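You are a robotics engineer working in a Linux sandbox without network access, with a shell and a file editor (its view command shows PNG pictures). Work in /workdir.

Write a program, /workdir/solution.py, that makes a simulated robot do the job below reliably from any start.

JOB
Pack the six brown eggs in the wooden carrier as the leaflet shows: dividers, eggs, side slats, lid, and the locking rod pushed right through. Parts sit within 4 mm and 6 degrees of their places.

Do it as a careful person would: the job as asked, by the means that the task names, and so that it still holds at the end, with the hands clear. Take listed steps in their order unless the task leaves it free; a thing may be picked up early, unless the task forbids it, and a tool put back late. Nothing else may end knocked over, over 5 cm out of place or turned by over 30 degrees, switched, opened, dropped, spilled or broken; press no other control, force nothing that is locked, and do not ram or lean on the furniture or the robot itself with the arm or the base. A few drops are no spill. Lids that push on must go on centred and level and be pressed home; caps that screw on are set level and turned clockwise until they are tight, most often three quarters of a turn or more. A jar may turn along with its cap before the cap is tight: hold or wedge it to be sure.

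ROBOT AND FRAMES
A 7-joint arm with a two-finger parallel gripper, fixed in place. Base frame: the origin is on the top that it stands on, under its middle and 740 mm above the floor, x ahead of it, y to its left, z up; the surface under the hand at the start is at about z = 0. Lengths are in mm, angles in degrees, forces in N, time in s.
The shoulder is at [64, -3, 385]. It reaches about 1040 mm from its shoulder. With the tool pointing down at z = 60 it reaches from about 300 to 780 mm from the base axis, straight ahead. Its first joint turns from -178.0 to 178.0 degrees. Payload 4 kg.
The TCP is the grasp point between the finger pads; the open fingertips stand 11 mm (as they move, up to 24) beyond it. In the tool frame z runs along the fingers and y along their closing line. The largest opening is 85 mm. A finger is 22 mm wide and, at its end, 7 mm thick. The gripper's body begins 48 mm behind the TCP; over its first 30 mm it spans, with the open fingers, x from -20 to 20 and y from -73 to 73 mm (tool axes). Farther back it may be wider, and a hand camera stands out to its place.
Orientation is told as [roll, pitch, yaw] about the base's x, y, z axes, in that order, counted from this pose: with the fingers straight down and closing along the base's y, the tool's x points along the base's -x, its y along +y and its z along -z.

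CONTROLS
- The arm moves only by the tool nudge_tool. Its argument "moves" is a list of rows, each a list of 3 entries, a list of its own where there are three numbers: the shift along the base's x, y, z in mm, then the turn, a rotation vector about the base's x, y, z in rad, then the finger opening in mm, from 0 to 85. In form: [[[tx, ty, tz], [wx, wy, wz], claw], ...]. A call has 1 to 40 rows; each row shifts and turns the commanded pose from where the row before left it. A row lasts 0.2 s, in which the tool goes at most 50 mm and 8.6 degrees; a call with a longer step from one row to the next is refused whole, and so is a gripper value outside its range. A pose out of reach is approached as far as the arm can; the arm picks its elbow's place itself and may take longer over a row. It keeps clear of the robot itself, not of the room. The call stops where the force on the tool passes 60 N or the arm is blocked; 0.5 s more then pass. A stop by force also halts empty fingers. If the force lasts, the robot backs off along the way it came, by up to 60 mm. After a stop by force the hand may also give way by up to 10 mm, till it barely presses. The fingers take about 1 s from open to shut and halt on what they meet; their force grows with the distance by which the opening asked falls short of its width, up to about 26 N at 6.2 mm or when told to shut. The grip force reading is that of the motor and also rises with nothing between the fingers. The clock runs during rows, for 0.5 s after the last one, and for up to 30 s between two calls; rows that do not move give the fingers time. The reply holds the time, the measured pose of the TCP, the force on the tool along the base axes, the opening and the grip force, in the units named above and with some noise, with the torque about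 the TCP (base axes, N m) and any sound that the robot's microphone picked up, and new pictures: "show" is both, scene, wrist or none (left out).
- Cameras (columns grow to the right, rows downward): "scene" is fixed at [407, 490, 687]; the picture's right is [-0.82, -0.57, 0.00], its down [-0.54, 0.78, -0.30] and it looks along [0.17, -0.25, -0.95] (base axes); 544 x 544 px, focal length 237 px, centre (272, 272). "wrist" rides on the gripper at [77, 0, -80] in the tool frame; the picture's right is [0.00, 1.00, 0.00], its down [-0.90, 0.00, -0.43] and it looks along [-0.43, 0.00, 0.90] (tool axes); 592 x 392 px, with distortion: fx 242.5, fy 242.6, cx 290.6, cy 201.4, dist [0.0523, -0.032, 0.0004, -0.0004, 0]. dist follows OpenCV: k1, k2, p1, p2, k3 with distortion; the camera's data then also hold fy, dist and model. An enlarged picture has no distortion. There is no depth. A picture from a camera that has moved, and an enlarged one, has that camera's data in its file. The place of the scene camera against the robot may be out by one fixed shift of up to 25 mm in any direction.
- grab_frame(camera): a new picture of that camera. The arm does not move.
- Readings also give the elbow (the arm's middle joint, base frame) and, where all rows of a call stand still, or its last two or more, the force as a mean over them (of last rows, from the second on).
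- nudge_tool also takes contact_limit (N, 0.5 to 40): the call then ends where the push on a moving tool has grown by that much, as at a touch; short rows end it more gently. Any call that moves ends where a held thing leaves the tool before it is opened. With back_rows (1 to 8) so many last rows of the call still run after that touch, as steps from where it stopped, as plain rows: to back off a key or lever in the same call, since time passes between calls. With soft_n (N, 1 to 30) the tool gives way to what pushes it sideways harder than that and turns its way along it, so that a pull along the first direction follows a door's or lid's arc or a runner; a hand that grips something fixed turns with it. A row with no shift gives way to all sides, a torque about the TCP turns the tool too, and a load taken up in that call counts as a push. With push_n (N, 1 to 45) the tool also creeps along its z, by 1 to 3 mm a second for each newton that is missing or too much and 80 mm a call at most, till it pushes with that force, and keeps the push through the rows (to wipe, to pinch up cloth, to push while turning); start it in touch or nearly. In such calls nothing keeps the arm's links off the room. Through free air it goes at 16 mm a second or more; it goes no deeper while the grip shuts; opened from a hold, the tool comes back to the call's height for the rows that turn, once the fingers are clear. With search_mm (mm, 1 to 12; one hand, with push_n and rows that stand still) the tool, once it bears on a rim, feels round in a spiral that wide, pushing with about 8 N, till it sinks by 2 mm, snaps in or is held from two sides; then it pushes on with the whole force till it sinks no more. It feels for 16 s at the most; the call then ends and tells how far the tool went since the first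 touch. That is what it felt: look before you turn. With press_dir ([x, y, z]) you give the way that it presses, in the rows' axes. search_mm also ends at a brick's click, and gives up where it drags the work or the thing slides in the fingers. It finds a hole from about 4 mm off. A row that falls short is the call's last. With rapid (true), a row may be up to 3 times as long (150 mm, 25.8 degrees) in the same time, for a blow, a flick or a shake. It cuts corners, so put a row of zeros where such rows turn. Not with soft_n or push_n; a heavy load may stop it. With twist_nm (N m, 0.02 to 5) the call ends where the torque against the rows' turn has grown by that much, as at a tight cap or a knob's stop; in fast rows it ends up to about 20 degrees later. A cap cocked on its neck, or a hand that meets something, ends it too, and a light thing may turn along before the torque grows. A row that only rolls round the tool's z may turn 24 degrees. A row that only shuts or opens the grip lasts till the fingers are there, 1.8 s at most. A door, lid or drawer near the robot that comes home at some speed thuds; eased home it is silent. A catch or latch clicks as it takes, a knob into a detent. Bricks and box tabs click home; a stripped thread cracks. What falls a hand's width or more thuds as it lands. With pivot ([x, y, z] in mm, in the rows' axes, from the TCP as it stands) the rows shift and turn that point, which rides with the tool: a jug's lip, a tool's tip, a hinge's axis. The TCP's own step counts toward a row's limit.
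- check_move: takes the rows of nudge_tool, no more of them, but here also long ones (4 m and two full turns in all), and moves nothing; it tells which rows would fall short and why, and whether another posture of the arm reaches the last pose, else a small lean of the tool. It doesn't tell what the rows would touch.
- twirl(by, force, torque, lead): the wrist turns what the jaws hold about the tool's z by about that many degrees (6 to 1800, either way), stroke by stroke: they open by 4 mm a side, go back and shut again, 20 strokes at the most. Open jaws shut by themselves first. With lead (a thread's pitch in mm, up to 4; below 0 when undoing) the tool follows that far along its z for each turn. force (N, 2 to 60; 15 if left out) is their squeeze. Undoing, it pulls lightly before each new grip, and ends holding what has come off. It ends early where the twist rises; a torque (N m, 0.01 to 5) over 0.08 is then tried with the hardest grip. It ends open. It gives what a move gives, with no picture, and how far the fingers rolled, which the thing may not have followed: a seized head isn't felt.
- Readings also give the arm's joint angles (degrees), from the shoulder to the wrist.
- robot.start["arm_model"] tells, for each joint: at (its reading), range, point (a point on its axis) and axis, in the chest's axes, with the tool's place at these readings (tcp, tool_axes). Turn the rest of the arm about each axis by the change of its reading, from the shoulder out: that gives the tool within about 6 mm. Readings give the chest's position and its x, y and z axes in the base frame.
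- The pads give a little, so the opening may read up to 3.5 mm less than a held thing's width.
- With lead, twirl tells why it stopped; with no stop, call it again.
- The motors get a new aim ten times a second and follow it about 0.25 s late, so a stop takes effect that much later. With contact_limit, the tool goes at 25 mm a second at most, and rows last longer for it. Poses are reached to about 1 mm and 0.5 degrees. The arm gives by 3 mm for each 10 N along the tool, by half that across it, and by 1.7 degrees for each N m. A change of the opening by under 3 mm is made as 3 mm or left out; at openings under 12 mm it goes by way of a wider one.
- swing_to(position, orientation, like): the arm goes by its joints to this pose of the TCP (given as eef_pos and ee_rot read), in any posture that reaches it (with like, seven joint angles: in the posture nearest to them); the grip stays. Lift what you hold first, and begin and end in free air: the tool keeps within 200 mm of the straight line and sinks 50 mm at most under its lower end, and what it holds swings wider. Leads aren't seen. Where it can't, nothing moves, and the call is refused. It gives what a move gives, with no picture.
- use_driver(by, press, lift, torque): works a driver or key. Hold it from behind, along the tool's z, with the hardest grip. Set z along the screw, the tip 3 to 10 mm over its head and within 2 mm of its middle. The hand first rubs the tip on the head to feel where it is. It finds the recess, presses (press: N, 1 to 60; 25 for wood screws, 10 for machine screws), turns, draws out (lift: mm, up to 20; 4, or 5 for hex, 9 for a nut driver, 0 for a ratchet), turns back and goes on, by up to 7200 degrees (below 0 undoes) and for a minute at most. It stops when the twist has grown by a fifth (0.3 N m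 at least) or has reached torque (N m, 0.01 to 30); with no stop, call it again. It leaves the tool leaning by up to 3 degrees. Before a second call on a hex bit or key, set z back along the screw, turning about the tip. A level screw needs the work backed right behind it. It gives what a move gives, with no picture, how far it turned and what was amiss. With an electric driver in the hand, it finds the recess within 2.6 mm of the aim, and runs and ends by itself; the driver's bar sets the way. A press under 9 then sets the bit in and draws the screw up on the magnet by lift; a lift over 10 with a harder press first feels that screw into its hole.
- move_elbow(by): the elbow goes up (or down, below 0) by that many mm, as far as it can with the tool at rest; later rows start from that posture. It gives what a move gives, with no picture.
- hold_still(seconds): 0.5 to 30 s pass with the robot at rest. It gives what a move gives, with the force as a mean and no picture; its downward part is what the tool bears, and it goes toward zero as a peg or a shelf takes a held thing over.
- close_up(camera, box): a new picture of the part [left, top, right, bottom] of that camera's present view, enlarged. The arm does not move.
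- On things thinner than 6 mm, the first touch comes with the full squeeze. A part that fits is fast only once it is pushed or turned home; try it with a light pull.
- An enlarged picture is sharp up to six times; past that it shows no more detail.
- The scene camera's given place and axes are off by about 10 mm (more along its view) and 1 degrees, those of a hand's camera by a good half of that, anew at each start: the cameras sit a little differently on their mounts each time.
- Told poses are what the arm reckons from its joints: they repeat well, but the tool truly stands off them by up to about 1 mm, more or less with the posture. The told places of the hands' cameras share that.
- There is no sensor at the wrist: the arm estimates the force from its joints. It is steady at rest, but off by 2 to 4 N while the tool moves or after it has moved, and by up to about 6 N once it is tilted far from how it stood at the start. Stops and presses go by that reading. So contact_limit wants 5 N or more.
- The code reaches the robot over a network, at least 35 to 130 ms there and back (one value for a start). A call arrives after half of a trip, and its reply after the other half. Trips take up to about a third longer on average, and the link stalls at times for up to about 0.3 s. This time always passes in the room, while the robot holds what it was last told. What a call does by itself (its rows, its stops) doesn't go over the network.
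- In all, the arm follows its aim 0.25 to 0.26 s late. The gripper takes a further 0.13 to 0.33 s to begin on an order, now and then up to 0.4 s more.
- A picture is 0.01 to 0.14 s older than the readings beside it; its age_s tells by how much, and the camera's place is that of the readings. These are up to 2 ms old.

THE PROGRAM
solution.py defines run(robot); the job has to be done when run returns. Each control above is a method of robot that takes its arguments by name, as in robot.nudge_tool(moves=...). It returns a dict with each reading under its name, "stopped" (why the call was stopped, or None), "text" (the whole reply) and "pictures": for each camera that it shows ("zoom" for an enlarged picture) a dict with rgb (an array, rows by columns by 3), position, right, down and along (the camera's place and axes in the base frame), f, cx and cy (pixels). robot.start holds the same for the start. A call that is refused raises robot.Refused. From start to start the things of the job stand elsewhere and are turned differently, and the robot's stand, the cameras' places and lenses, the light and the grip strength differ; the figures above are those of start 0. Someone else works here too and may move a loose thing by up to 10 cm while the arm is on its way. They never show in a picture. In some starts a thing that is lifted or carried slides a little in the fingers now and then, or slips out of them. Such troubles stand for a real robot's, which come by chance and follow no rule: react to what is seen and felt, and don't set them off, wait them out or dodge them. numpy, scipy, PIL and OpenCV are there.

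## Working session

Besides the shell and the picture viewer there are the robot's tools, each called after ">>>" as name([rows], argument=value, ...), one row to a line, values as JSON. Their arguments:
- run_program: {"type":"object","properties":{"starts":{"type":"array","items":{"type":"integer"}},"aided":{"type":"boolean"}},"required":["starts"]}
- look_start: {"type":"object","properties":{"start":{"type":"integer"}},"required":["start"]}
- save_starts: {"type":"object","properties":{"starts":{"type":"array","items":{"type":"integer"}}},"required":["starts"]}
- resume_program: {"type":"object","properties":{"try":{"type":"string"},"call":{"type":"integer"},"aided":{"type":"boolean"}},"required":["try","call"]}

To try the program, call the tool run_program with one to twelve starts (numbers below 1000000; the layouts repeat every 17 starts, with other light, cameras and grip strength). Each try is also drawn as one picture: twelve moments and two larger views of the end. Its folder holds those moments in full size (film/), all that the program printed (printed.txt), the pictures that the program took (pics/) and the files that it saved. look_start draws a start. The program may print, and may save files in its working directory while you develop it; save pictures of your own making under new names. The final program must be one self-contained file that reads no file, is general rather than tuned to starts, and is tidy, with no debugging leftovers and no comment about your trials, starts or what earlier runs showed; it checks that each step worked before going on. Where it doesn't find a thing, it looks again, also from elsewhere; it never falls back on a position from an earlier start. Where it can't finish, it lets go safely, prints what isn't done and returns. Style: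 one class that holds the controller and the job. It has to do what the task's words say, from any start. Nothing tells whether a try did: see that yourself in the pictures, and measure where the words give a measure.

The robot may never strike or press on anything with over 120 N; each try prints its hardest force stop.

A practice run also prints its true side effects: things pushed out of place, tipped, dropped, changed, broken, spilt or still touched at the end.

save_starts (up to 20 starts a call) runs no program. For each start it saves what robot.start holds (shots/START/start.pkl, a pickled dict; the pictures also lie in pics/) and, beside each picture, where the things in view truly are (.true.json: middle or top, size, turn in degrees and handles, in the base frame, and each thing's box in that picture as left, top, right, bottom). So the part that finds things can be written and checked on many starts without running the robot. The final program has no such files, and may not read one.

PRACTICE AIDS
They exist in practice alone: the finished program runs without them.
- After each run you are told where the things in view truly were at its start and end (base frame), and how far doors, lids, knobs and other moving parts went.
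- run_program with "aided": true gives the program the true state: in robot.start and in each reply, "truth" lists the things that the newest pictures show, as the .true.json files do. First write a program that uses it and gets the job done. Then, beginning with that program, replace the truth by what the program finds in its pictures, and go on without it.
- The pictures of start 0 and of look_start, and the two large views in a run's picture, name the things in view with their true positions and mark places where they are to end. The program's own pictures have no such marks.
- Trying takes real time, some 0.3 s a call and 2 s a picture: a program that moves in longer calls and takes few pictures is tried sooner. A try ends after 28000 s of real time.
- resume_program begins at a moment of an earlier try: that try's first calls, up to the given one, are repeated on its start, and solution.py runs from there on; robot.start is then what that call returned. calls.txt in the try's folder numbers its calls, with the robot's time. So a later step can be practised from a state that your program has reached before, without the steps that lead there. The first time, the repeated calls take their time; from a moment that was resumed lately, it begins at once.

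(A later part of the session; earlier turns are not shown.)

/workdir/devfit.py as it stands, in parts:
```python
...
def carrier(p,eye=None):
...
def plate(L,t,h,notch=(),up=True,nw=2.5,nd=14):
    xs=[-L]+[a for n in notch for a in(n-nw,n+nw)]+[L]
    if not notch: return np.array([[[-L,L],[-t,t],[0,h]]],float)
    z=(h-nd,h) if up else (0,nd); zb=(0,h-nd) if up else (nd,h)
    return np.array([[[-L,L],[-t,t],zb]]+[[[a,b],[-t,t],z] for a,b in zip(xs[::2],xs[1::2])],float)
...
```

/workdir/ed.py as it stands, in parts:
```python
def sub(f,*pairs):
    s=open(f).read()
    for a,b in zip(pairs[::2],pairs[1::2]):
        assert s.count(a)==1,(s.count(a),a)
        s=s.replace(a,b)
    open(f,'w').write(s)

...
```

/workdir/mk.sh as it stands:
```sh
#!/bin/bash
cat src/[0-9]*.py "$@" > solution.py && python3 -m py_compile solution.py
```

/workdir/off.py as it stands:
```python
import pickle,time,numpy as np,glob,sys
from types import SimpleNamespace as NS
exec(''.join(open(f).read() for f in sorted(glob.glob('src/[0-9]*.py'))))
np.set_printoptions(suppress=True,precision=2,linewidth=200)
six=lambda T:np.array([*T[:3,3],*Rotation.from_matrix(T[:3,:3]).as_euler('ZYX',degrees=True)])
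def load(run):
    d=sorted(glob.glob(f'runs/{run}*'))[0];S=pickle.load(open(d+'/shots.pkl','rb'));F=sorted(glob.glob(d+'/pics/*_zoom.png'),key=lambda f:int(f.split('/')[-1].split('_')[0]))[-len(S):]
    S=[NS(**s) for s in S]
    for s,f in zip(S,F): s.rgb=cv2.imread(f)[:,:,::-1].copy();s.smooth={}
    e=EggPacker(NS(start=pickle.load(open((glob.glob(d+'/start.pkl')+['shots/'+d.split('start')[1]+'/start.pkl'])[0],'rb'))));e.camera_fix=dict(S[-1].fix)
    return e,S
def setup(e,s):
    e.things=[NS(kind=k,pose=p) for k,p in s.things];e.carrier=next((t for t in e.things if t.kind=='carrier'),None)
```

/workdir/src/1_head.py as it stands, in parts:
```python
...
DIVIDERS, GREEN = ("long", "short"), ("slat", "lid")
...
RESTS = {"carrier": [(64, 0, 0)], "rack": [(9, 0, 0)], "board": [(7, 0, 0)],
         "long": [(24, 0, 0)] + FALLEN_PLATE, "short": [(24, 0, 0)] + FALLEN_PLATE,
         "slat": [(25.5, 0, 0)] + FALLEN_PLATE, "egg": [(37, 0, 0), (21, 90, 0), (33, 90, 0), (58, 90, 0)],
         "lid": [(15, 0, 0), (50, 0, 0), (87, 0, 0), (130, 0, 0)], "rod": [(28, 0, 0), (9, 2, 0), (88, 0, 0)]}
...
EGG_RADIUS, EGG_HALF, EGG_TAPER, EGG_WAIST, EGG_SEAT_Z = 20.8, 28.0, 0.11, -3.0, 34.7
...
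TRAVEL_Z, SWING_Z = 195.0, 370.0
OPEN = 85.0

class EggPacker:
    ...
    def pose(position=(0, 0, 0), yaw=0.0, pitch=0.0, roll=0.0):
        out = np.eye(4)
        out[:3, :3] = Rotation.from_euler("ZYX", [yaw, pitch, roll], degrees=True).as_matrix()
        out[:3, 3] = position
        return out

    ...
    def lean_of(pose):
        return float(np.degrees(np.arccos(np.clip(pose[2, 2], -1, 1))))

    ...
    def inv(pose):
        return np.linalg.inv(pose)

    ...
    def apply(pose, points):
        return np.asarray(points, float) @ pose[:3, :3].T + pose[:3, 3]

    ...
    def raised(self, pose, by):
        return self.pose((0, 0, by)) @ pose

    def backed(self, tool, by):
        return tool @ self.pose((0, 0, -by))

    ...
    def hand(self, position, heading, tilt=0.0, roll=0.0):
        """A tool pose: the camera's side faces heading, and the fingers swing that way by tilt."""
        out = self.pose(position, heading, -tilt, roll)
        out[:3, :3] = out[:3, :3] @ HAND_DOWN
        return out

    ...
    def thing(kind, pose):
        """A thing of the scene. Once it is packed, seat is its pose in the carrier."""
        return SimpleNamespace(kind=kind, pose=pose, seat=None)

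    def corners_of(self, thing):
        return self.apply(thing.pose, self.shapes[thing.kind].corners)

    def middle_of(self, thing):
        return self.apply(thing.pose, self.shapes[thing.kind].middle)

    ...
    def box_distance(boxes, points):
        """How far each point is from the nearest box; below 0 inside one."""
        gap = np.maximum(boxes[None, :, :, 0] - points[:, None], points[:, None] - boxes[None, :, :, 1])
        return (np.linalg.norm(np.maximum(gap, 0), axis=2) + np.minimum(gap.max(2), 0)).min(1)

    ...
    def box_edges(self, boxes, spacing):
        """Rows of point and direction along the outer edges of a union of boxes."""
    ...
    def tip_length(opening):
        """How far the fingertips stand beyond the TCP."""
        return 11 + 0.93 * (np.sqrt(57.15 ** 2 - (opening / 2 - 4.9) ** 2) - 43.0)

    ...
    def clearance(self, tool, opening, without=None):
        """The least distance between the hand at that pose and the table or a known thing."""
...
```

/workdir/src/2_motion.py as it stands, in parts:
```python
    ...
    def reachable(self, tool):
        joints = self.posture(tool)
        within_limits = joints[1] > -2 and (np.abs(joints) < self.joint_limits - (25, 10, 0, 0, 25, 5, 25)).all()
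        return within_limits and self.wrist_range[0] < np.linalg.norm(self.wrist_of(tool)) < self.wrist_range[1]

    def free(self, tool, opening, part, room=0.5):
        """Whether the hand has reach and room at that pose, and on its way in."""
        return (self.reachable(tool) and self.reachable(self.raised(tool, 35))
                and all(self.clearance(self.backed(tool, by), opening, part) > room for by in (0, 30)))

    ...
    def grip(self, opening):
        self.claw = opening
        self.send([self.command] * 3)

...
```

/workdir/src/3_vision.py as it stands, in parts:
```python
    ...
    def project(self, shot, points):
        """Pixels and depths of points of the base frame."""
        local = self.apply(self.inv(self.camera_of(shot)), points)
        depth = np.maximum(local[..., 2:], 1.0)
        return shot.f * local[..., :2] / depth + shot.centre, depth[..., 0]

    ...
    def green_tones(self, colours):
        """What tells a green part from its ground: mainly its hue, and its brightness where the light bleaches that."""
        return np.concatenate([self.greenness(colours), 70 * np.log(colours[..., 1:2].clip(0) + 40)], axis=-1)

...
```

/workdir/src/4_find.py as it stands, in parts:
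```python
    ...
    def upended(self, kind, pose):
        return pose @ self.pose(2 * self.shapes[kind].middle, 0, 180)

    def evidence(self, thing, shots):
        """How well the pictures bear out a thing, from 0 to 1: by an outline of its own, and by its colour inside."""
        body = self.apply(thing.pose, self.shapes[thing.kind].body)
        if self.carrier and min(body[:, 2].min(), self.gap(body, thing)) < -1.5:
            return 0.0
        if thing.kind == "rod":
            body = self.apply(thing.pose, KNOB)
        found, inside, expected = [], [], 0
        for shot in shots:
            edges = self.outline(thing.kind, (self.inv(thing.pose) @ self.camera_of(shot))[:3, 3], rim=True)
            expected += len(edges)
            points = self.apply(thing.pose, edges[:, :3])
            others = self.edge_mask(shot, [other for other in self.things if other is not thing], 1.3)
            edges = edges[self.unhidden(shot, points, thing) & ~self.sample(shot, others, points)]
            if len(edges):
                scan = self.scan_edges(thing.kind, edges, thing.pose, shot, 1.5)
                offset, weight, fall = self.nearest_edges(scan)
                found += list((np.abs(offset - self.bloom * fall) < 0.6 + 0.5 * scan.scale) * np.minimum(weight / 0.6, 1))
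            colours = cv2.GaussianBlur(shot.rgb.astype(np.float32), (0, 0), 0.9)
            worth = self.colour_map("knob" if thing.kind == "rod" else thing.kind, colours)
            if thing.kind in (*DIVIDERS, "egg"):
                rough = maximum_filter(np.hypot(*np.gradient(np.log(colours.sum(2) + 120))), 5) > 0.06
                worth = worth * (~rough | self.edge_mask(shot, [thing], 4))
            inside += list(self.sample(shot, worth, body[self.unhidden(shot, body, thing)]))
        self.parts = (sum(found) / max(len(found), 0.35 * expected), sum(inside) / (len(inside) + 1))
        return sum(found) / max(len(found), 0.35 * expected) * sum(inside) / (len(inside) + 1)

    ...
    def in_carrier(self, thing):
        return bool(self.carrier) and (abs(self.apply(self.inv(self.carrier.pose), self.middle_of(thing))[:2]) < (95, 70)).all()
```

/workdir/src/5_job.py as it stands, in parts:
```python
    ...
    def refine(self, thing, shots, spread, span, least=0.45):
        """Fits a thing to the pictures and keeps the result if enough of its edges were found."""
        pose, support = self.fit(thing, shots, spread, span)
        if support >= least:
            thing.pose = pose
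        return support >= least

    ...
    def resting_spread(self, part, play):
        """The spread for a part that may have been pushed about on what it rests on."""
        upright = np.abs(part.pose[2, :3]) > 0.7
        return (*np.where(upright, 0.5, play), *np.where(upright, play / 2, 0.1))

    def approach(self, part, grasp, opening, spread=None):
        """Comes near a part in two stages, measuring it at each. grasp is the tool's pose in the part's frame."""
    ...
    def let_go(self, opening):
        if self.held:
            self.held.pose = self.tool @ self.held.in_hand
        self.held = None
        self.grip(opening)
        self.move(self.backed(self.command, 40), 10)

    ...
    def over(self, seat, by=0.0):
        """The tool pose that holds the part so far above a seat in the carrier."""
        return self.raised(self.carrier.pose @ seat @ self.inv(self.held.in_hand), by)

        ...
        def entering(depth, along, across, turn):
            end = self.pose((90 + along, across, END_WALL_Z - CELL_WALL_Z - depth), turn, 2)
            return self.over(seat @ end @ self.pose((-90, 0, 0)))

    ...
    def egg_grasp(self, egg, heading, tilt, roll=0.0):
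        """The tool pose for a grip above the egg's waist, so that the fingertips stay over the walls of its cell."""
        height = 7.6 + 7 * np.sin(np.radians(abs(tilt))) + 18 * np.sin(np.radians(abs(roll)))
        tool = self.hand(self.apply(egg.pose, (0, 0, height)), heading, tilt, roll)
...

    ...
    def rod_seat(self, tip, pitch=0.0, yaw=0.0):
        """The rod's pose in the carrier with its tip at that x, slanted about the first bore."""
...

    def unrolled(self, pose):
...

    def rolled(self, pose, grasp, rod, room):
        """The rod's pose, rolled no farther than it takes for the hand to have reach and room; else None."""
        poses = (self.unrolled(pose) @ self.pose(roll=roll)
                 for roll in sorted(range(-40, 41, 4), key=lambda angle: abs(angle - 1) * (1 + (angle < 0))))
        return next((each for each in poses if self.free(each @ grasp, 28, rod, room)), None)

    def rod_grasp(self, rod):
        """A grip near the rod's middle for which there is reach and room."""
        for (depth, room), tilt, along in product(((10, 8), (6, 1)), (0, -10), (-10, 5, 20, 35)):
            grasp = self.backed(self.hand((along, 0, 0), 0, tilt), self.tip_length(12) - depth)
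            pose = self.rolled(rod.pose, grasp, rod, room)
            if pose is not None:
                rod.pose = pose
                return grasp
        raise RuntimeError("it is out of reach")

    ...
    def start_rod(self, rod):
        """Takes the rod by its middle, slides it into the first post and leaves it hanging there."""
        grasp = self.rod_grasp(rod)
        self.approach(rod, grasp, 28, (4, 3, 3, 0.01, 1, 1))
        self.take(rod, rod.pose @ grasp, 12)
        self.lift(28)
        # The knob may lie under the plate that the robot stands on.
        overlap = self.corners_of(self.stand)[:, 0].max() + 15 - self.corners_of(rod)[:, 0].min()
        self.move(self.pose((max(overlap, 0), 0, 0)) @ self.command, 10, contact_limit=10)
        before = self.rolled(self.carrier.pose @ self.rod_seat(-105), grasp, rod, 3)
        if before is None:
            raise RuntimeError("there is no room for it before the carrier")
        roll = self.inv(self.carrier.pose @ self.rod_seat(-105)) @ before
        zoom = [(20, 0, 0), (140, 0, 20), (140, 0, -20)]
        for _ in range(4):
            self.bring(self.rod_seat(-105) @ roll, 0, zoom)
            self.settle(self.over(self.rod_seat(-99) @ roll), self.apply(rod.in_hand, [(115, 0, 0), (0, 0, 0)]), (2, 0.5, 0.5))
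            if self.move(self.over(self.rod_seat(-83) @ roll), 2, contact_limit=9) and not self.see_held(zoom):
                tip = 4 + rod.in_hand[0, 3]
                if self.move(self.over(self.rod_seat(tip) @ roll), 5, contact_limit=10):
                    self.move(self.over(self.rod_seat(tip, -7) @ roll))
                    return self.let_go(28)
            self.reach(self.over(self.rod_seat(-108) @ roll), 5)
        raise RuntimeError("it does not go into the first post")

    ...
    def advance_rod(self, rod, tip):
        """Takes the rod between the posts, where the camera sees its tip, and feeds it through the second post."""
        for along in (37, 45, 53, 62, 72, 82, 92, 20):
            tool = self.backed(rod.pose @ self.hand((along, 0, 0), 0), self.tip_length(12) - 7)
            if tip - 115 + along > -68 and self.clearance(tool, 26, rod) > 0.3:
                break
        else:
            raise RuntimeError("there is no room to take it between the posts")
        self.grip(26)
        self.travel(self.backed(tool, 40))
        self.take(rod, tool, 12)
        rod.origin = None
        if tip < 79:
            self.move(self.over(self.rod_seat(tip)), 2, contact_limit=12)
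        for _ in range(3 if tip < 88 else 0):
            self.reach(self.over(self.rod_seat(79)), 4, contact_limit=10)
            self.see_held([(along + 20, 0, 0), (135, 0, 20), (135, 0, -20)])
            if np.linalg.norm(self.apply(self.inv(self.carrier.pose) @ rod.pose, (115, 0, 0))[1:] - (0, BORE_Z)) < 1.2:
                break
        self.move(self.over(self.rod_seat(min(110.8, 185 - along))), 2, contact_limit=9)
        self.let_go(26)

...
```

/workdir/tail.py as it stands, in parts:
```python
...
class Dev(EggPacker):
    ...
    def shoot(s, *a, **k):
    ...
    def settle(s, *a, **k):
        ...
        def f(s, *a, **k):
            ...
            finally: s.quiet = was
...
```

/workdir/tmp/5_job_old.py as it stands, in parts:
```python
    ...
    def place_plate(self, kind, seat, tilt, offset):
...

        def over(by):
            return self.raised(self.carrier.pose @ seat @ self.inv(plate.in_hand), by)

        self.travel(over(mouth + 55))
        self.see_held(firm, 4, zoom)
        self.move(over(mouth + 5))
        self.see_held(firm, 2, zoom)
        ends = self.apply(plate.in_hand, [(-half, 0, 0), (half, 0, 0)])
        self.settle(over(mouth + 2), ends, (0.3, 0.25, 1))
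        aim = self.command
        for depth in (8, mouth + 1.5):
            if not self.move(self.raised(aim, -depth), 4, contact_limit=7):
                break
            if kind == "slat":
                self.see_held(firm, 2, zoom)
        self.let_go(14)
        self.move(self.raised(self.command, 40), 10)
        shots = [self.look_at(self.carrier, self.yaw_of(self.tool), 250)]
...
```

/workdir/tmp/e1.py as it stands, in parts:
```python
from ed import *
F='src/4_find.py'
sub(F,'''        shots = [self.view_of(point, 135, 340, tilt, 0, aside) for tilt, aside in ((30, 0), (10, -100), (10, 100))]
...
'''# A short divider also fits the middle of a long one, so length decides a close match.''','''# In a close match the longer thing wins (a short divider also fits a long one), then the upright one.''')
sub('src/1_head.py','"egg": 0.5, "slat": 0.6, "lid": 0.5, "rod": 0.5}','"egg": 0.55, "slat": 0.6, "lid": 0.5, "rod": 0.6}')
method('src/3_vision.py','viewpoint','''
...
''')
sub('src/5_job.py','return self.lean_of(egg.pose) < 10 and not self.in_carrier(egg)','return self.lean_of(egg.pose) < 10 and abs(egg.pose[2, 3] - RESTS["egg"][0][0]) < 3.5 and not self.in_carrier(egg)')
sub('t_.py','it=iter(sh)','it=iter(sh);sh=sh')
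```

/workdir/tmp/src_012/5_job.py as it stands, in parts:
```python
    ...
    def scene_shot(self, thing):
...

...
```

```bash
cd /workdir && cat > tmp/r.py <<'EOF'
import sys; sys.path.insert(0,'.')
from off import *
for run in ('021_start50','021_start55'):
    e,S=load(run); setup(e,S[-1])
    for s in S[::-1]:
        t=[t for t in s.truth if t['name']=='locking rod']
        if t: break
    t=t[0]; print(t['centre'],t['yaw'],t['tilt'],[ (t.kind) for t in e.things], e.shoulder, e.wrist_range)
    import re
    L=[l for l in open(f'runs/{run}/printed.txt') if 'noted rod' in l][-1]; print(L)
    v=[float(x) for x in re.findall(r'-?[\d.]+',L)]
    rod=e.thing('rod',e.pose(v[:3],v[3],v[4])); e.things.append(rod)
    for (depth,room),tilt,along in product(((10,8),(6,1)),(0,-10,10,-20,20,-30,30),(-10,5,20,35)):
        grasp=e.backed(e.hand((along,0,0),0,tilt),e.tip_length(12)-depth+abs(tilt)/6*(depth<8))
        p=e.rolled(rod.pose,grasp,rod,room)
        if p is not None:
            b=e.rolled(e.carrier.pose@e.rod_seat(-105),grasp,rod,3)
            inh=e.inv(grasp)
            tip=4-along
            print(depth,tilt,along,six(p)[5],None if b is None else six(b)[5], inh[0,3], e.clearance(e.carrier.pose@e.rod_seat(tip)@grasp,28,rod),e.clearance(e.carrier.pose@e.rod_seat(tip,-7)@grasp,28,rod))
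EOF
python3 tmp/r.py
```

```text
[250.0, -65.0, 9.0] -42.0 88 ['stand', 'carrier', 'lid', 'board', 'egg', 'egg', 'egg', 'egg', 'egg', 'egg', 'long', 'slat', 'short', 'short', 'rack', 'slat'] [ 60.1   0.  384.9] (np.float64(253.25857870521776), np.float64(721.3141277007924))
  noted rod [250.75 -65.64   9.22  49.03   1.72  20.19]

[259.0, -64.0, 9.0] 155.0 88 ['stand', 'carrier', 'long', 'board', 'egg', 'egg', 'egg', 'egg', 'egg', 'egg', 'slat', 'short', 'short', 'rack', 'slat', 'lid'] [ 60.1  -0.2 384.9] (np.float64(253.29465998841096), np.float64(721.2772650488008))
  noted rod [259.77 -64.03   8.5   57.58   1.73 -27.59]

6 -10 35 0.0 0.0 -34.468271355427284 2.92883124643978 4.258183254508083
6 -20 20 0.0 0.0 -18.793852415718174 1.16993459003902 1.885540225641341
6 -20 35 0.0 0.0 -32.88924172750681 1.16993459003902 1.8855402256412952
```

```bash
cd /workdir && cat > tmp/r.py <<'EOF'
import sys; sys.path.insert(0,'.')
from off import *
for run in ('021_start50','021_start55'):
    e,S=load(run); setup(e,S[-1])
    import re
    L=[l for l in open(f'runs/{run}/printed.txt') if 'noted rod' in l][-1]; print(L)
    v=[float(x) for x in re.findall(r'-?[\d.]+',L)]
    rod=e.thing('rod',e.pose(v[:3],v[3],v[4])); e.things.append(rod)
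    for (depth,room),tilt,along in product(((6,1),(3,1)),(0,-10,10,-20,20),(-10,5,20,35)):
        grasp=e.backed(e.hand((along,0,0),0,tilt),e.tip_length(12)-depth)
        ok=[r for r in range(-40,41,4) if e.free(e.unrolled(rod.pose)@e.pose(roll=r)@grasp,20,rod,room)]
        rr=[r for r in range(-40,41,4) if e.free(e.unrolled(rod.pose)@e.pose(roll=r)@grasp,20,rod,-100)]
        print(depth,tilt,along,ok,rr[:1],rr[-1:],[round(e.clearance(e.unrolled(rod.pose)@e.pose(roll=r)@grasp,20,rod),1) for r in rr[:1]+rr[-1:]])
EOF
python3 tmp/r.py | awk 'NR%2==0 || /noted/'
```

```text
  noted rod [250.75 -65.64   9.22  49.03   1.72  20.19]

6 0 5 [] [12] [40] [np.float64(-4.9), np.float64(-6.9)]
6 0 35 [] [8] [40] [np.float64(-4.2), np.float64(-7.8)]
6 -10 5 [] [4] [40] [np.float64(-4.6), np.float64(-8.3)]
6 -10 35 [] [0] [40] [np.float64(-4.3), np.float64(-9.2)]
6 10 5 [] [12] [40] [np.float64(-4.7), np.float64(-7.7)]
6 10 35 [] [12] [40] [np.float64(-3.7), np.float64(-8.6)]
6 -20 5 [] [-4] [40] [np.float64(-4.5), np.float64(-9.5)]
6 -20 35 [] [-40] [40] [np.float64(-10.4), np.float64(-10.4)]
6 20 5 [] [12] [40] [np.float64(-4.3), np.float64(-9.0)]
6 20 35 [] [12] [40] [np.float64(-4.4), np.float64(-9.9)]
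3 0 5 [] [12] [40] [np.float64(-4.8), np.float64(-5.0)]
3 0 35 [] [8] [40] [np.float64(-4.3), np.float64(-5.5)]
3 -10 5 [] [4] [40] [np.float64(-4.7), np.float64(-6.1)]
3 -10 35 [] [0] [40] [np.float64(-3.7), np.float64(-7.0)]
3 10 5 [] [12] [40] [np.float64(-4.6), np.float64(-5.4)]
3 10 35 [] [12] [40] [np.float64(-4.3), np.float64(-6.3)]
3 -20 5 [] [-4] [40] [np.float64(-4.3), np.float64(-7.3)]
3 -20 35 [] [-40] [40] [np.float64(-8.2), np.float64(-8.2)]
3 20 5 [] [12] [40] [np.float64(-4.9), np.float64(-6.8)]
3 20 35 [] [12] [40] [np.float64(-4.6), np.float64(-7.7)]
  noted rod [259.77 -64.03   8.5   57.58   1.73 -27.59]

6 0 5 [] [8] [40] [np.float64(-3.5), np.float64(-7.7)]
6 0 35 [] [8] [40] [np.float64(-1.1), np.float64(-8.6)]
6 -10 5 [] [4] [40] [np.float64(-4.1), np.float64(-9.0)]
6 -10 35 [] [0] [40] [np.float64(-0.5), np.float64(-9.9)]
6 10 5 [] [12] [40] [np.float64(-4.4), np.float64(-8.4)]
6 10 35 [] [12] [40] [np.float64(-3.3), np.float64(-9.3)]
6 -20 5 [] [-4] [40] [np.float64(-2.7), np.float64(-10.2)]
6 -20 35 [] [-12] [40] [np.float64(-5.5), np.float64(-11.1)]
6 20 5 [] [12] [40] [np.float64(-4.0), np.float64(-9.7)]
6 20 35 [] [12] [40] [np.float64(-4.9), np.float64(-10.6)]
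3 0 5 [] [8] [40] [np.float64(-4.0), np.float64(-5.4)]
3 0 35 [8] [8] [40] [np.float64(1.9), np.float64(-6.3)]
3 -10 5 [] [4] [40] [np.float64(-3.3), np.float64(-6.8)]
3 -10 35 [0, 4] [0] [40] [np.float64(2.5), np.float64(-7.7)]
3 10 5 [] [12] [40] [np.float64(-3.7), np.float64(-6.2)]
3 10 35 [] [12] [40] [np.float64(-0.4), np.float64(-7.1)]
3 -20 5 [] [-4] [40] [np.float64(-2.0), np.float64(-8.1)]
3 -20 35 [] [-12] [40] [np.float64(-2.7), np.float64(-9.0)]
3 20 5 [] [12] [40] [np.float64(-4.7), np.float64(-7.5)]
3 20 35 [] [12] [40] [np.float64(-2.2), np.float64(-8.4)]
```

```bash
cd /workdir && ls runs/021_start50/film | tail -4; python3 - <<'EOF'
import cv2,glob
im=[]
for r in ('021_start50','021_start55'):
    F=sorted(glob.glob(f'runs/{r}/pics/*_zoom.png'),key=lambda f:int(f.split('/')[-1].split('_')[0]))
    im.append(cv2.resize(cv2.imread(F[-4]),(592,392)))
cv2.imwrite('tmp/m.jpg',cv2.hconcat(im))
EOF
```

```text
08_1037s.png
09_1212s.png
10_1426s.png
11_1595s.png
```

View /workdir/tmp/m.jpg

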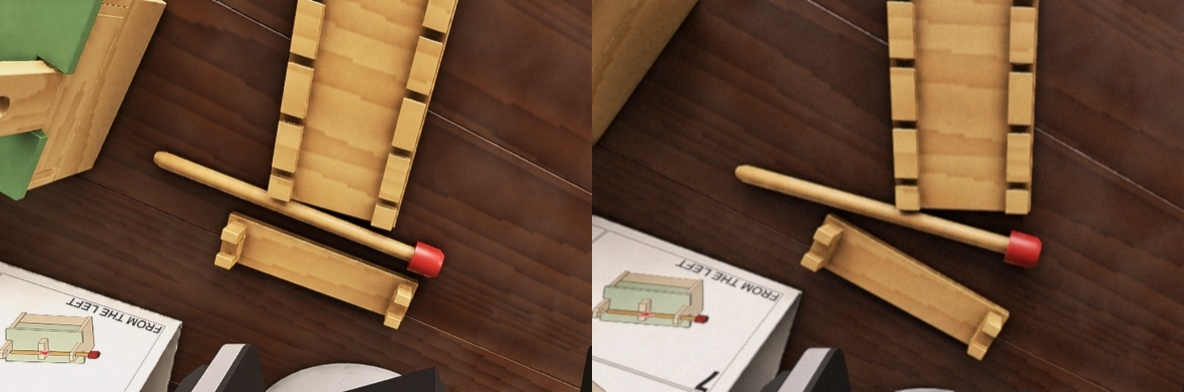

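```bash
cd /workdir && cat ed.py && python3 - <<'EOF'
from ed import *
f='src/5_job.py'
sub(f,'if self.free(each @ grasp, 28, rod, room)), None)','if self.free(each @ grasp, ROD_OPENING, rod, room)), None)')
sub(f,'''        """A grip near the rod's middle for which there is reach and room."""
        for (depth, room), tilt, along in product(((10, 8), (6, 1)), (0, -10), (-10, 5, 20, 35)):
''','''        """A grip for which there is reach and room, as near the rod's middle as may be."""
        deep = product([(10, 8)], (0, -10), (-10, 5, 20, 35))
        shallow = sorted(product([(6, 1), (3, 1)], (0, -10, -20, 15), (-10, 5, 20, 35, 48, 60)), key=lambda o: o[2])
        for (depth, room), tilt, along in chain(deep, shallow):
''')
sub(f,'self.approach(rod, grasp, 28,','self.approach(rod, grasp, ROD_OPENING,')
sub(f,'return self.let_go(28)','return self.let_go(ROD_OPENING)')
sub(f,'(37, 45, 53, 62, 72, 82, 92, 20)','(37, 45, 53, 62, 72, 82, 92, 99, 106, 20)')
sub(f,'self.clearance(tool, 26, rod)','self.clearance(tool, ROD_OPENING, rod)')
sub(f,'self.grip(26)','self.grip(ROD_OPENING)')
sub(f,'self.let_go(26)','self.let_go(ROD_OPENING)')
sub('src/1_head.py','OPEN = 85.0','OPEN, ROD_OPENING = 85.0, 25.0')
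sub('src/4_find.py','''        self.parts = (sum(found) / max(len(found), 0.35 * expected), sum(inside) / (len(inside) + 1))
''','')
EOF
cat > tmp/r.py <<'EOF'
import sys; sys.path.insert(0,'.')
from off import *
for run in ('021_start50','021_start55'):
    e,S=load(run); setup(e,S[-1])
    import re
    L=[l for l in open(f'runs/{run}/printed.txt') if 'noted rod' in l][-1]; print(L)
    v=[float(x) for x in re.findall(r'-?[\d.]+',L)]
    rod=e.thing('rod',e.pose(v[:3],v[3],v[4])); e.things.append(rod)
    t=time.time(); g=e.rod_grasp(rod); print(six(g),six(rod.pose),time.time()-t)
EOF
python3 tmp/r.py; awk 'length>120{print FILENAME":"FNR": "length}' src/*.py | wc -l
```

```text
def sub(f,*pairs):
    s=open(f).read()
    for a,b in zip(pairs[::2],pairs[1::2]):
        assert s.count(a)==1,(s.count(a),a)
        s=s.replace(a,b)
    open(f,'w').write(s)

import re
def method(f,name,new):
    s=open(f).read();m=re.search(r'    def '+name+r'\(.*?(?=\n    def |\n    @static|\n    # ---|\n\ndef |\Z)',s,re.S)
    open(f,'w').write(s[:m.start()]+(new.strip('\n')+'\n'+s[m.end():] if new else s[m.end()+1:]))
  noted rod [250.75 -65.64   9.22  49.03   1.72  20.19]

[ 51.67   0.    20.83   0.    10.   180.  ] [250.75 -65.64   9.22  49.03   1.72  -0.  ] 1.5164430141448975
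  noted rod [259.77 -64.03   8.5   57.58   1.73 -27.59]

[ 20.     0.    21.15   0.     0.   180.  ] [259.77 -64.03   8.5   57.58   1.73   8.  ] 0.8818402290344238
25
```

```bash
cd /workdir && cat > var.py <<'EOF'
KINDS = ("lid", "rod")
ORACLE = False
SEED = 5
LOW = False
DROPS = {"rod": 1}
EOF
./mk.sh tail.py var.py
```

```text
(no output)
```

>>> run_program(starts=[50,55,40,44], aided=true)

```text
start 50: the program ran to its end; ended at 492 s after 235 calls; force stops 0; side effects: none; picture: runs/022_start50/film.png
truly, at the start (base frame, mm): egg carrier middle [452.0, 74.0, 64.0], turned 34.0 degrees; long divider middle [325.0, -144.0, 24.0], turned 54.0 degrees; short divider middle [390.0, -190.0, 24.0], turned 54.0 degrees; side slat middle [293.0, -120.0, 26.0], turned 54.0 degrees; short divider middle [358.0, -167.0, 24.0], turned 54.0 degrees; side slat middle [261.0, -97.0, 26.0], turned 54.0 degrees; brown egg middle [644.0, 154.0, 37.0], turned 52.0 degrees; brown egg middle [690.0, 213.0, 37.0], turned 52.0 degrees; brown egg middle [736.0, 272.0, 37.0], turned 52.0 degrees; brown egg middle [703.0, 108.0, 37.0], turned 52.0 degrees; brown egg middle [749.0, 167.0, 37.0], turned 52.0 degrees; brown egg middle [795.0, 226.0, 37.0], turned 52.0 degrees; carrier lid middle [574.0, 333.0, 15.0], turned 46.0 degrees; locking rod middle [202.0, -56.0, 28.0], turned -42.0 degrees; carrier leaflet middle [259.0, 304.0, 133.0], turned 49.0 degrees; rod rest middle [201.0, -56.0, 15.0], turned 48.0 degrees
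truly, at the end (base frame, mm): egg carrier middle [452.0, 75.0, 64.0], turned 34.0 degrees; long divider middle [325.0, -144.0, 24.0], turned 54.0 degrees; short divider middle [390.0, -190.0, 24.0], turned 54.0 degrees; side slat middle [293.0, -120.0, 26.0], turned 54.0 degrees; short divider middle [358.0, -167.0, 24.0], turned 54.0 degrees; side slat middle [261.0, -97.0, 26.0], turned 54.0 degrees; brown egg middle [644.0, 154.0, 37.0], turned 52.0 degrees; brown egg middle [690.0, 213.0, 37.0], turned 52.0 degrees; brown egg middle [736.0, 272.0, 37.0], turned 52.0 degrees; brown egg middle [703.0, 108.0, 37.0], turned 52.0 degrees; brown egg middle [749.0, 167.0, 37.0], turned 52.0 degrees; brown egg middle [795.0, 226.0, 37.0], turned 52.0 degrees; carrier lid middle [452.0, 74.0, 87.0], turned 34.0 degrees; locking rod middle [448.0, 72.0, 109.0], turned 124.0 degrees; carrier leaflet middle [259.0, 304.0, 133.0], turned 49.0 degrees; slotted board middle [325.0, -144.0, 9.0], turned 54.0 degrees

start 55: the program ran to its end; ended at 570 s after 289 calls; force stops 0; side effects: none; picture: runs/022_start55/film.png
truly, at the start (base frame, mm): egg carrier middle [483.0, 117.0, 64.0], turned 29.0 degrees; long divider middle [341.0, -148.0, 24.0], turned 71.0 degrees; short divider middle [417.0, -174.0, 24.0], turned 71.0 degrees; side slat middle [303.0, -136.0, 26.0], turned 71.0 degrees; short divider middle [379.0, -161.0, 24.0], turned 71.0 degrees; side slat middle [265.0, -123.0, 26.0], turned 71.0 degrees; brown egg middle [680.0, 198.0, 37.0], turned 46.0 degrees; brown egg middle [732.0, 251.0, 37.0], turned 46.0 degrees; brown egg middle [784.0, 305.0, 37.0], turned 46.0 degrees; brown egg middle [733.0, 145.0, 37.0],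 turned 46.0 degrees; brown egg middle [786.0, 199.0, 37.0], turned 46.0 degrees; brown egg middle [838.0, 252.0, 37.0], turned 46.0 degrees; carrier lid middle [634.0, 424.0, 15.0], turned 24.0 degrees; locking rod middle [200.0, -55.0, 28.0], turned -48.0 degrees; carrier leaflet middle [279.0, 254.0, 133.0], turned 51.0 degrees; slotted board middle [341.0, -148.0, 9.0], turned 71.0 degrees
truly, at the end (base frame, mm): egg carrier middle [482.0, 116.0, 64.0], turned 29.0 degrees; long divider middle [341.0, -148.0, 24.0], turned 71.0 degrees; short divider middle [417.0, -174.0, 24.0], turned 71.0 degrees; side slat middle [303.0, -136.0, 26.0], turned 71.0 degrees; short divider middle [379.0, -161.0, 24.0], turned 71.0 degrees; side slat middle [265.0, -123.0, 26.0], turned 71.0 degrees; brown egg middle [680.0, 198.0, 37.0], turned 46.0 degrees; brown egg middle [732.0, 251.0, 37.0], turned 46.0 degrees; brown egg middle [784.0, 305.0, 37.0], turned 46.0 degrees; brown egg middle [733.0, 145.0, 37.0], turned 46.0 degrees; brown egg middle [786.0, 199.0, 37.0], turned 46.0 degrees; brown egg middle [838.0, 252.0, 37.0], turned 46.0 degrees; carrier lid middle [482.0, 115.0, 87.0], turned 29.0 degrees; locking rod middle [478.0, 113.0, 109.0], turned 119.0 degrees; carrier leaflet middle [279.0, 254.0, 133.0], turned 51.0 degrees; egg board middle [758.0, 225.0, 7.0], turned 46.0 degrees

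start 40: the program ran to its end; ended at 470 s after 236 calls; force stops 0; side effects: none; picture: runs/022_start40/film.png
truly, at the start (base frame, mm): egg carrier middle [486.0, 70.0, 64.0], turned 47.0 degrees; long divider middle [350.0, -117.0, 24.0], turned 25.0 degrees; short divider middle [384.0, -190.0, 24.0], turned 25.0 degrees; side slat middle [333.0, -81.0, 26.0], turned 25.0 degrees; short divider middle [367.0, -153.0, 24.0], turned 25.0 degrees; side slat middle [316.0, -45.0, 26.0], turned 25.0 degrees; brown egg middle [673.0, 204.0, 37.0], turned 47.0 degrees; brown egg middle [724.0, 259.0, 37.0], turned 47.0 degrees; brown egg middle [776.0, 313.0, 37.0], turned 47.0 degrees; brown egg middle [728.0, 153.0, 37.0], turned 47.0 degrees; brown egg middle [779.0, 207.0, 37.0], turned 47.0 degrees; brown egg middle [830.0, 262.0, 37.0], turned 47.0 degrees; carrier lid middle [563.0, 315.0, 15.0], turned 50.0 degrees; locking rod middle [237.0, 13.0, 28.0], turned -30.0 degrees; carrier leaflet middle [291.0, 348.0, 133.0], turned 44.0 degrees; egg board middle [751.0, 233.0, 7.0], turned 47.0 degrees
truly, at the end (base frame, mm): egg carrier middle [487.0, 71.0, 64.0], turned 47.0 degrees; long divider middle [350.0, -117.0, 24.0], turned 25.0 degrees; short divider middle [384.0, -190.0, 24.0], turned 25.0 degrees; side slat middle [333.0, -81.0, 26.0], turned 25.0 degrees; short divider middle [367.0, -153.0, 24.0], turned 25.0 degrees; side slat middle [316.0, -45.0, 26.0], turned 25.0 degrees; brown egg middle [673.0, 204.0, 37.0], turned 47.0 degrees; brown egg middle [724.0, 259.0, 37.0], turned 47.0 degrees; brown egg middle [776.0, 313.0, 37.0], turned 47.0 degrees; brown egg middle [728.0, 153.0, 37.0], turned 47.0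 degrees; brown egg middle [779.0, 207.0, 37.0], turned 47.0 degrees; brown egg middle [830.0, 262.0, 37.0], turned 47.0 degrees; carrier lid middle [488.0, 71.0, 87.0], turned 47.0 degrees; locking rod middle [485.0, 68.0, 109.0], turned -43.0 degrees; carrier leaflet middle [291.0, 348.0, 133.0], turned 44.0 degrees; rod rest middle [236.0, 12.0, 15.0], turned 60.0 degrees

start 44: the program ran to its end; ended at 498 s after 235 calls; force stops 0; side effects: none; picture: runs/022_start44/film.png
truly, at the start (base frame, mm): egg carrier middle [488.0, 32.0, 64.0], turned 47.0 degrees; long divider middle [332.0, -226.0, 24.0], turned 44.0 degrees; short divider middle [388.0, -283.0, 24.0], turned 44.0 degrees; side slat middle [304.0, -197.0, 26.0], turned 44.0 degrees; short divider middle [360.0, -254.0, 24.0], turned 44.0 degrees; side slat middle [276.0, -169.0, 26.0], turned 44.0 degrees; brown egg middle [692.0, 107.0, 37.0], turned 45.0 degrees; brown egg middle [745.0, 160.0, 37.0], turned 45.0 degrees; brown egg middle [798.0, 213.0, 37.0], turned 45.0 degrees; brown egg middle [745.0, 54.0, 37.0], turned 45.0 degrees; brown egg middle [798.0, 106.0, 37.0], turned 45.0 degrees; brown egg middle [851.0, 159.0, 37.0], turned 45.0 degrees; carrier lid middle [685.0, 340.0, 15.0], turned 53.0 degrees; locking rod middle [227.0, -60.0, 28.0], turned -21.0 degrees; slotted board middle [332.0, -226.0, 9.0], turned 44.0 degrees; rod rest middle [226.0, -61.0, 15.0], turned 69.0 degrees
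truly, at the end (base frame, mm): egg carrier middle [488.0, 32.0, 64.0], turned 47.0 degrees; long divider middle [332.0, -226.0, 24.0], turned 44.0 degrees; short divider middle [388.0, -283.0, 24.0], turned 44.0 degrees; side slat middle [304.0, -197.0, 26.0], turned 44.0 degrees; short divider middle [360.0, -254.0, 24.0], turned 44.0 degrees; side slat middle [276.0, -169.0, 26.0], turned 44.0 degrees; brown egg middle [692.0, 107.0, 37.0], turned 45.0 degrees; brown egg middle [745.0, 160.0, 37.0], turned 45.0 degrees; brown egg middle [798.0, 213.0, 37.0], turned 45.0 degrees; brown egg middle [745.0, 54.0, 37.0], turned 45.0 degrees; brown egg middle [798.0, 106.0, 37.0], turned 45.0 degrees; brown egg middle [851.0, 159.0, 37.0], turned 45.0 degrees; carrier lid middle [489.0, 32.0, 87.0], turned 47.0 degrees; locking rod middle [485.0, 30.0, 109.0], turned -43.0 degrees; carrier leaflet middle [386.0, 352.0, 133.0], turned 50.0 degrees; rod rest middle [226.0, -61.0, 15.0], turned 69.0 degrees
```

```bash
cd /workdir && python3 ev.py 022 400; awk 'length>120{print FILENAME":"FNR": "$0}' src/*.py
```

```text
022_start40 +lid107 DROP rod@132u0.94 [186,48,9]y-35t88 +rod235 DONE
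022_start44 +lid109 DROP rod@134u0.27 [221,-55,32]y-20t88 +rod234 DONE
022_start50 +lid105 DROP rod@130u0.76 [226,-39,37]y126t88 +rod234 DONE
022_start55 +lid108 DROP rod@133u0.94 [238,-36,36]y119t88 T202:lies too far askew in fingers. [241,-34,36]y118t88 +rod288 DONE
src/1_head.py:46: LEAST_EVIDENCE = {"carrier": 0.5, "rack": 0.53, "board": 0.53, "long": 0.55, "short": 0.55, "egg": 0.55, "slat": 0.55, "lid": 0.5, "rod": 0.6}
src/1_head.py:316:             grid = np.vstack([list(product(*[np.linspace(*ends, int(np.ptp(ends) / 9) + 2) for ends in box])) for box in boxes])
src/1_head.py:317:             self.hand_points[opening] = np.vstack([self.box_edges(boxes, 4.0)[:, :3], grid[self.box_distance(boxes, grid) > -0.1]])
src/4_find.py:16:         columns, rows = np.clip(np.rint(self.project(shot, points)[0]), 0, np.array(image.shape[::-1]) - 1).astype(int).T
src/4_find.py:24:             pixels, depths = self.project(shot, self.apply(thing.pose, edges[:, None, :3] + [[-1], [1]] * edges[:, None, 3:]))
src/4_find.py:30:         """For each of twelve directions, how clear an edge of no known thing lies near each pixel; then, what is red."""
src/4_find.py:32:         down, right = np.gradient(self.green_tones(colours) if kind in GREEN else 160 * np.log(colours + 40), axis=(0, 1))
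src/4_find.py:90:             if all(np.linalg.norm((pose - other) @ middle) > 25 or pose[:3, 2] @ other[:3, 2] < 0.8 for _, other in kept):
src/4_find.py:141:             poses += [self.upended(kind, pose) for pose in poses if kind in DIVIDERS or kind == "egg" and pose[2, 2] < 0.6]
src/4_find.py:169:                 found += list((np.abs(offset - self.bloom * fall) < 0.6 + 0.5 * scan.scale) * np.minimum(weight / 0.6, 1))
src/4_find.py:235:         return bool(self.carrier) and (abs(self.apply(self.inv(self.carrier.pose), self.middle_of(thing))[:2]) < (95, 70)).all()
src/5_job.py:65:             if not self.refine(part, [self.shoot(self.corners_of(part))], spread or self.resting_spread(part, 4), 2 + above / 16):
src/5_job.py:145:             spread = (3, 1, 3, 8, 8, 0.01) if part.kind == "egg" else (*np.where(across, 0.3, 12), *np.where(across, 10, 0.05))
src/5_job.py:210:         """The first of the grips that can be had on a plate at that pose, with the pose turned to suit it; else None."""
src/5_job.py:212:         return next((hold for hold in holds if pose[2, 2] > -0.1 and self.free(hold[0] @ hold[1], 24, plate, 1.5)), None)
src/5_job.py:238:         shifts = [length * self.pose(yaw=yaw + turn)[:3, 0] for length in (12, 25, 38, 55) for turn in range(0, 360, 45)]
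src/5_job.py:305:                 self.settle(self.over(seat, mouth + 2), self.apply(plate.in_hand, [(-half, 0, 0), (half, 0, 0)]), (0.4, 0.3, 1))
src/5_job.py:324:         way += [entering(4.5 + k / 8, 0.5 + 0.7 * sweep * np.sin(k * np.pi / 11), 0, 0.8 * sweep * np.sin(k * np.pi / 5))
src/5_job.py:350:             seen = self.refine(egg, [self.shoot(self.corners_of(egg)), self.scene_shot(egg)], (3, 3, 1, 12, 12, 0.01), 5)
src/5_job.py:362:         return self.lean_of(egg.pose) < 10 and abs(egg.pose[2, 3] - RESTS["egg"][0][0]) < 3.5 and not self.in_carrier(egg)
src/5_job.py:385:         tilt = next((t for t in range(0, 45, 2) if self.reachable(self.raised(self.egg_grasp(egg, bearing, t), 30))), None)
src/5_job.py:410:         """A grip on a fallen egg, if there is room round its waist and from its point; with its width and the opening."""
src/5_job.py:419:             width = 2 * np.sqrt(np.interp((egg.pose[:3, 2] @ tool[:3, 1]) ** 2, (0, 1), (EGG_RADIUS ** 2, EGG_HALF ** 2)))
src/5_job.py:465:         options = [(back * (first, second, 1), rise) for first, second, rise in product(shares, shares, (0, 1, 2, 4, 7, 11))]
src/5_job.py:560:             self.settle(self.over(self.rod_seat(-99) @ roll), self.apply(rod.in_hand, [(115, 0, 0), (0, 0, 0)]), (2, 0.5, 0.5))
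```

```bash
cd /workdir && python3 - <<'EOF'
from ed import *
f='src/1_head.py'
sub(f,'''"short": 0.55, "egg": 0.55, "slat": 0.55, "lid": 0.5, "rod": 0.6}''','''"short": 0.55, "egg": 0.55,
                  "slat": 0.55, "lid": 0.5, "rod": 0.6}''',
'''            grid = np.vstack([list(product(*[np.linspace(*ends, int(np.ptp(ends) / 9) + 2) for ends in box])) for box in boxes])
            self.hand_points[opening] = np.vstack([self.box_edges(boxes, 4.0)[:, :3], grid[self.box_distance(boxes, grid) > -0.1]])
''','''            grid = np.vstack([list(product(*[np.linspace(*ends, int(np.ptp(ends) / 9) + 2) for ends in box]))
                              for box in boxes])
            skin = grid[self.box_distance(boxes, grid) > -0.1]
            self.hand_points[opening] = np.vstack([self.box_edges(boxes, 4.0)[:, :3], skin])
''')
f='src/4_find.py'
sub(f,'''        columns, rows = np.clip(np.rint(self.project(shot, points)[0]), 0, np.array(image.shape[::-1]) - 1).astype(int).T
''','''        pixels = np.rint(self.project(shot, points)[0])
        columns, rows = np.clip(pixels, 0, np.array(image.shape[::-1]) - 1).astype(int).T
''',
'''            pixels, depths = self.project(shot, self.apply(thing.pose, edges[:, None, :3] + [[-1], [1]] * edges[:, None, 3:]))
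''','''            strokes = edges[:, None, :3] + [[-1], [1]] * edges[:, None, 3:]
            pixels, depths = self.project(shot, self.apply(thing.pose, strokes))
''',
'''"""For each of twelve directions, how clear an edge of no known thing lies near each pixel; then, what is red."""''',
'''"""For twelve directions, how clear an edge of no known thing lies near each pixel; then, what is red."""''',
'''        down, right = np.gradient(self.green_tones(colours) if kind in GREEN else 160 * np.log(colours + 40), axis=(0, 1))
''','''        tones = self.green_tones(colours) if kind in GREEN else 160 * np.log(colours + 40)
        down, right = np.gradient(tones, axis=(0, 1))
''',
'''> 25 or pose[:3, 2] @ other[:3, 2] < 0.8 for _, other in kept):''','''> 25 or pose[:3, 2] @ other[:3, 2] < 0.8
                   for _, other in kept):''',
'''            poses += [self.upended(kind, pose) for pose in poses if kind in DIVIDERS or kind == "egg" and pose[2, 2] < 0.6]
''','''            poses += [self.upended(kind, pose) for pose in poses
                      if kind in DIVIDERS or (kind == "egg" and pose[2, 2] < 0.6)]
''',
'''                found += list((np.abs(offset - self.bloom * fall) < 0.6 + 0.5 * scan.scale) * np.minimum(weight / 0.6, 1))
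''','''                in_place = np.abs(offset - self.bloom * fall) < 0.6 + 0.5 * scan.scale
                found += list(in_place * np.minimum(weight / 0.6, 1))
''',
'''        return bool(self.carrier) and (abs(self.apply(self.inv(self.carrier.pose), self.middle_of(thing))[:2]) < (95, 70)).all()
''','''        if self.carrier is None:
            return False
        return (np.abs(self.apply(self.inv(self.carrier.pose), self.middle_of(thing))[:2]) < (95, 70)).all()
''')
f='src/5_job.py'
sub(f,'''            if not self.refine(part, [self.shoot(self.corners_of(part))], spread or self.resting_spread(part, 4), 2 + above / 16):
''','''            shot = self.shoot(self.corners_of(part))
            if not self.refine(part, [shot], spread or self.resting_spread(part, 4), 2 + above / 16):
''',
'''            spread = (3, 1, 3, 8, 8, 0.01) if part.kind == "egg" else (*np.where(across, 0.3, 12), *np.where(across, 10, 0.05))
''','''            between_pads = (*np.where(across, 0.3, 12), *np.where(across, 10, 0.05))
            spread = (3, 1, 3, 8, 8, 0.01) if part.kind == "egg" else between_pads
''',
'''"""The first of the grips that can be had on a plate at that pose, with the pose turned to suit it; else None."""''',
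'''"""The first of the grips to be had on a plate at that pose, with the pose turned to suit it; else None."""
        if pose[2, 2] <= -0.1:
            return None''',
'if pose[2, 2] > -0.1 and self.free(hold[0]','if self.free(hold[0]',
'''        shifts = [length * self.pose(yaw=yaw + turn)[:3, 0] for length in (12, 25, 38, 55) for turn in range(0, 360, 45)]
''','''        shifts = [length * self.pose(yaw=yaw + turn)[:3, 0]
                  for length in (12, 25, 38, 55) for turn in range(0, 360, 45)]
''',
'''                self.settle(self.over(seat, mouth + 2), self.apply(plate.in_hand, [(-half, 0, 0), (half, 0, 0)]), (0.4, 0.3, 1))
''','''                ends = self.apply(plate.in_hand, [(-half, 0, 0), (half, 0, 0)])
                self.settle(self.over(seat, mouth + 2), ends, (0.4, 0.3, 1))
''',
'''        way += [entering(4.5 + k / 8, 0.5 + 0.7 * sweep * np.sin(k * np.pi / 11), 0, 0.8 * sweep * np.sin(k * np.pi / 5))
                for k in range(51)]
''','''        for k in range(51):
            along, turn = sweep * np.sin(k * np.pi / np.array([11, 5])) * (0.7, 0.8)
            way.append(entering(4.5 + k / 8, 0.5 + along, 0, turn))
''',
'''            seen = self.refine(egg, [self.shoot(self.corners_of(egg)), self.scene_shot(egg)], (3, 3, 1, 12, 12, 0.01), 5)
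''','''            shots = [self.shoot(self.corners_of(egg)), self.scene_shot(egg)]
            seen = self.refine(egg, shots, (3, 3, 1, 12, 12, 0.01), 5)
''',
'''        return self.lean_of(egg.pose) < 10 and abs(egg.pose[2, 3] - RESTS["egg"][0][0]) < 3.5 and not self.in_carrier(egg)
''','''        in_cup = self.lean_of(egg.pose) < 10 and abs(egg.pose[2, 3] - RESTS["egg"][0][0]) < 3.5
        return in_cup and not self.in_carrier(egg)
''',
'''        tilt = next((t for t in range(0, 45, 2) if self.reachable(self.raised(self.egg_grasp(egg, bearing, t), 30))), None)
''','''        tilt = next((each for each in range(0, 45, 2)
                     if self.reachable(self.raised(self.egg_grasp(egg, bearing, each), 30))), None)
''',
'''"""A grip on a fallen egg, if there is room round its waist and from its point; with its width and the opening."""''',
'''"""A grip on a fallen egg, at best round its waist and from its point; with its width and the opening."""''',
'''            width = 2 * np.sqrt(np.interp((egg.pose[:3, 2] @ tool[:3, 1]) ** 2, (0, 1), (EGG_RADIUS ** 2, EGG_HALF ** 2)))
''','''            lengthwise = (egg.pose[:3, 2] @ tool[:3, 1]) ** 2
            width = 2 * np.sqrt(np.interp(lengthwise, (0, 1), (EGG_RADIUS ** 2, EGG_HALF ** 2)))
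''',
'''        options = [(back * (first, second, 1), rise) for first, second, rise in product(shares, shares, (0, 1, 2, 4, 7, 11))]
''','''        options = [(back * (first, second, 1), rise)
                   for first, second, rise in product(shares, shares, (0, 1, 2, 4, 7, 11))]
''',
'''            self.settle(self.over(self.rod_seat(-99) @ roll), self.apply(rod.in_hand, [(115, 0, 0), (0, 0, 0)]), (2, 0.5, 0.5))
''','''            tip_and_middle = self.apply(rod.in_hand, [(115, 0, 0), (0, 0, 0)])
            self.settle(self.over(self.rod_seat(-99) @ roll), tip_and_middle, (2, 0.5, 0.5))
''')
EOF
awk 'length>120{print FILENAME":"FNR": "$0}' src/*.py
cat > var.py <<'EOF'
KINDS = ("long", "short", "egg", "slat", "lid", "rod")
ORACLE = False
SEED = 0
LOW = False
DROPS = {}
EOF
cp -r src tmp/src_v1; ./mk.sh tail.py var.py
```

```text
(no output)
```

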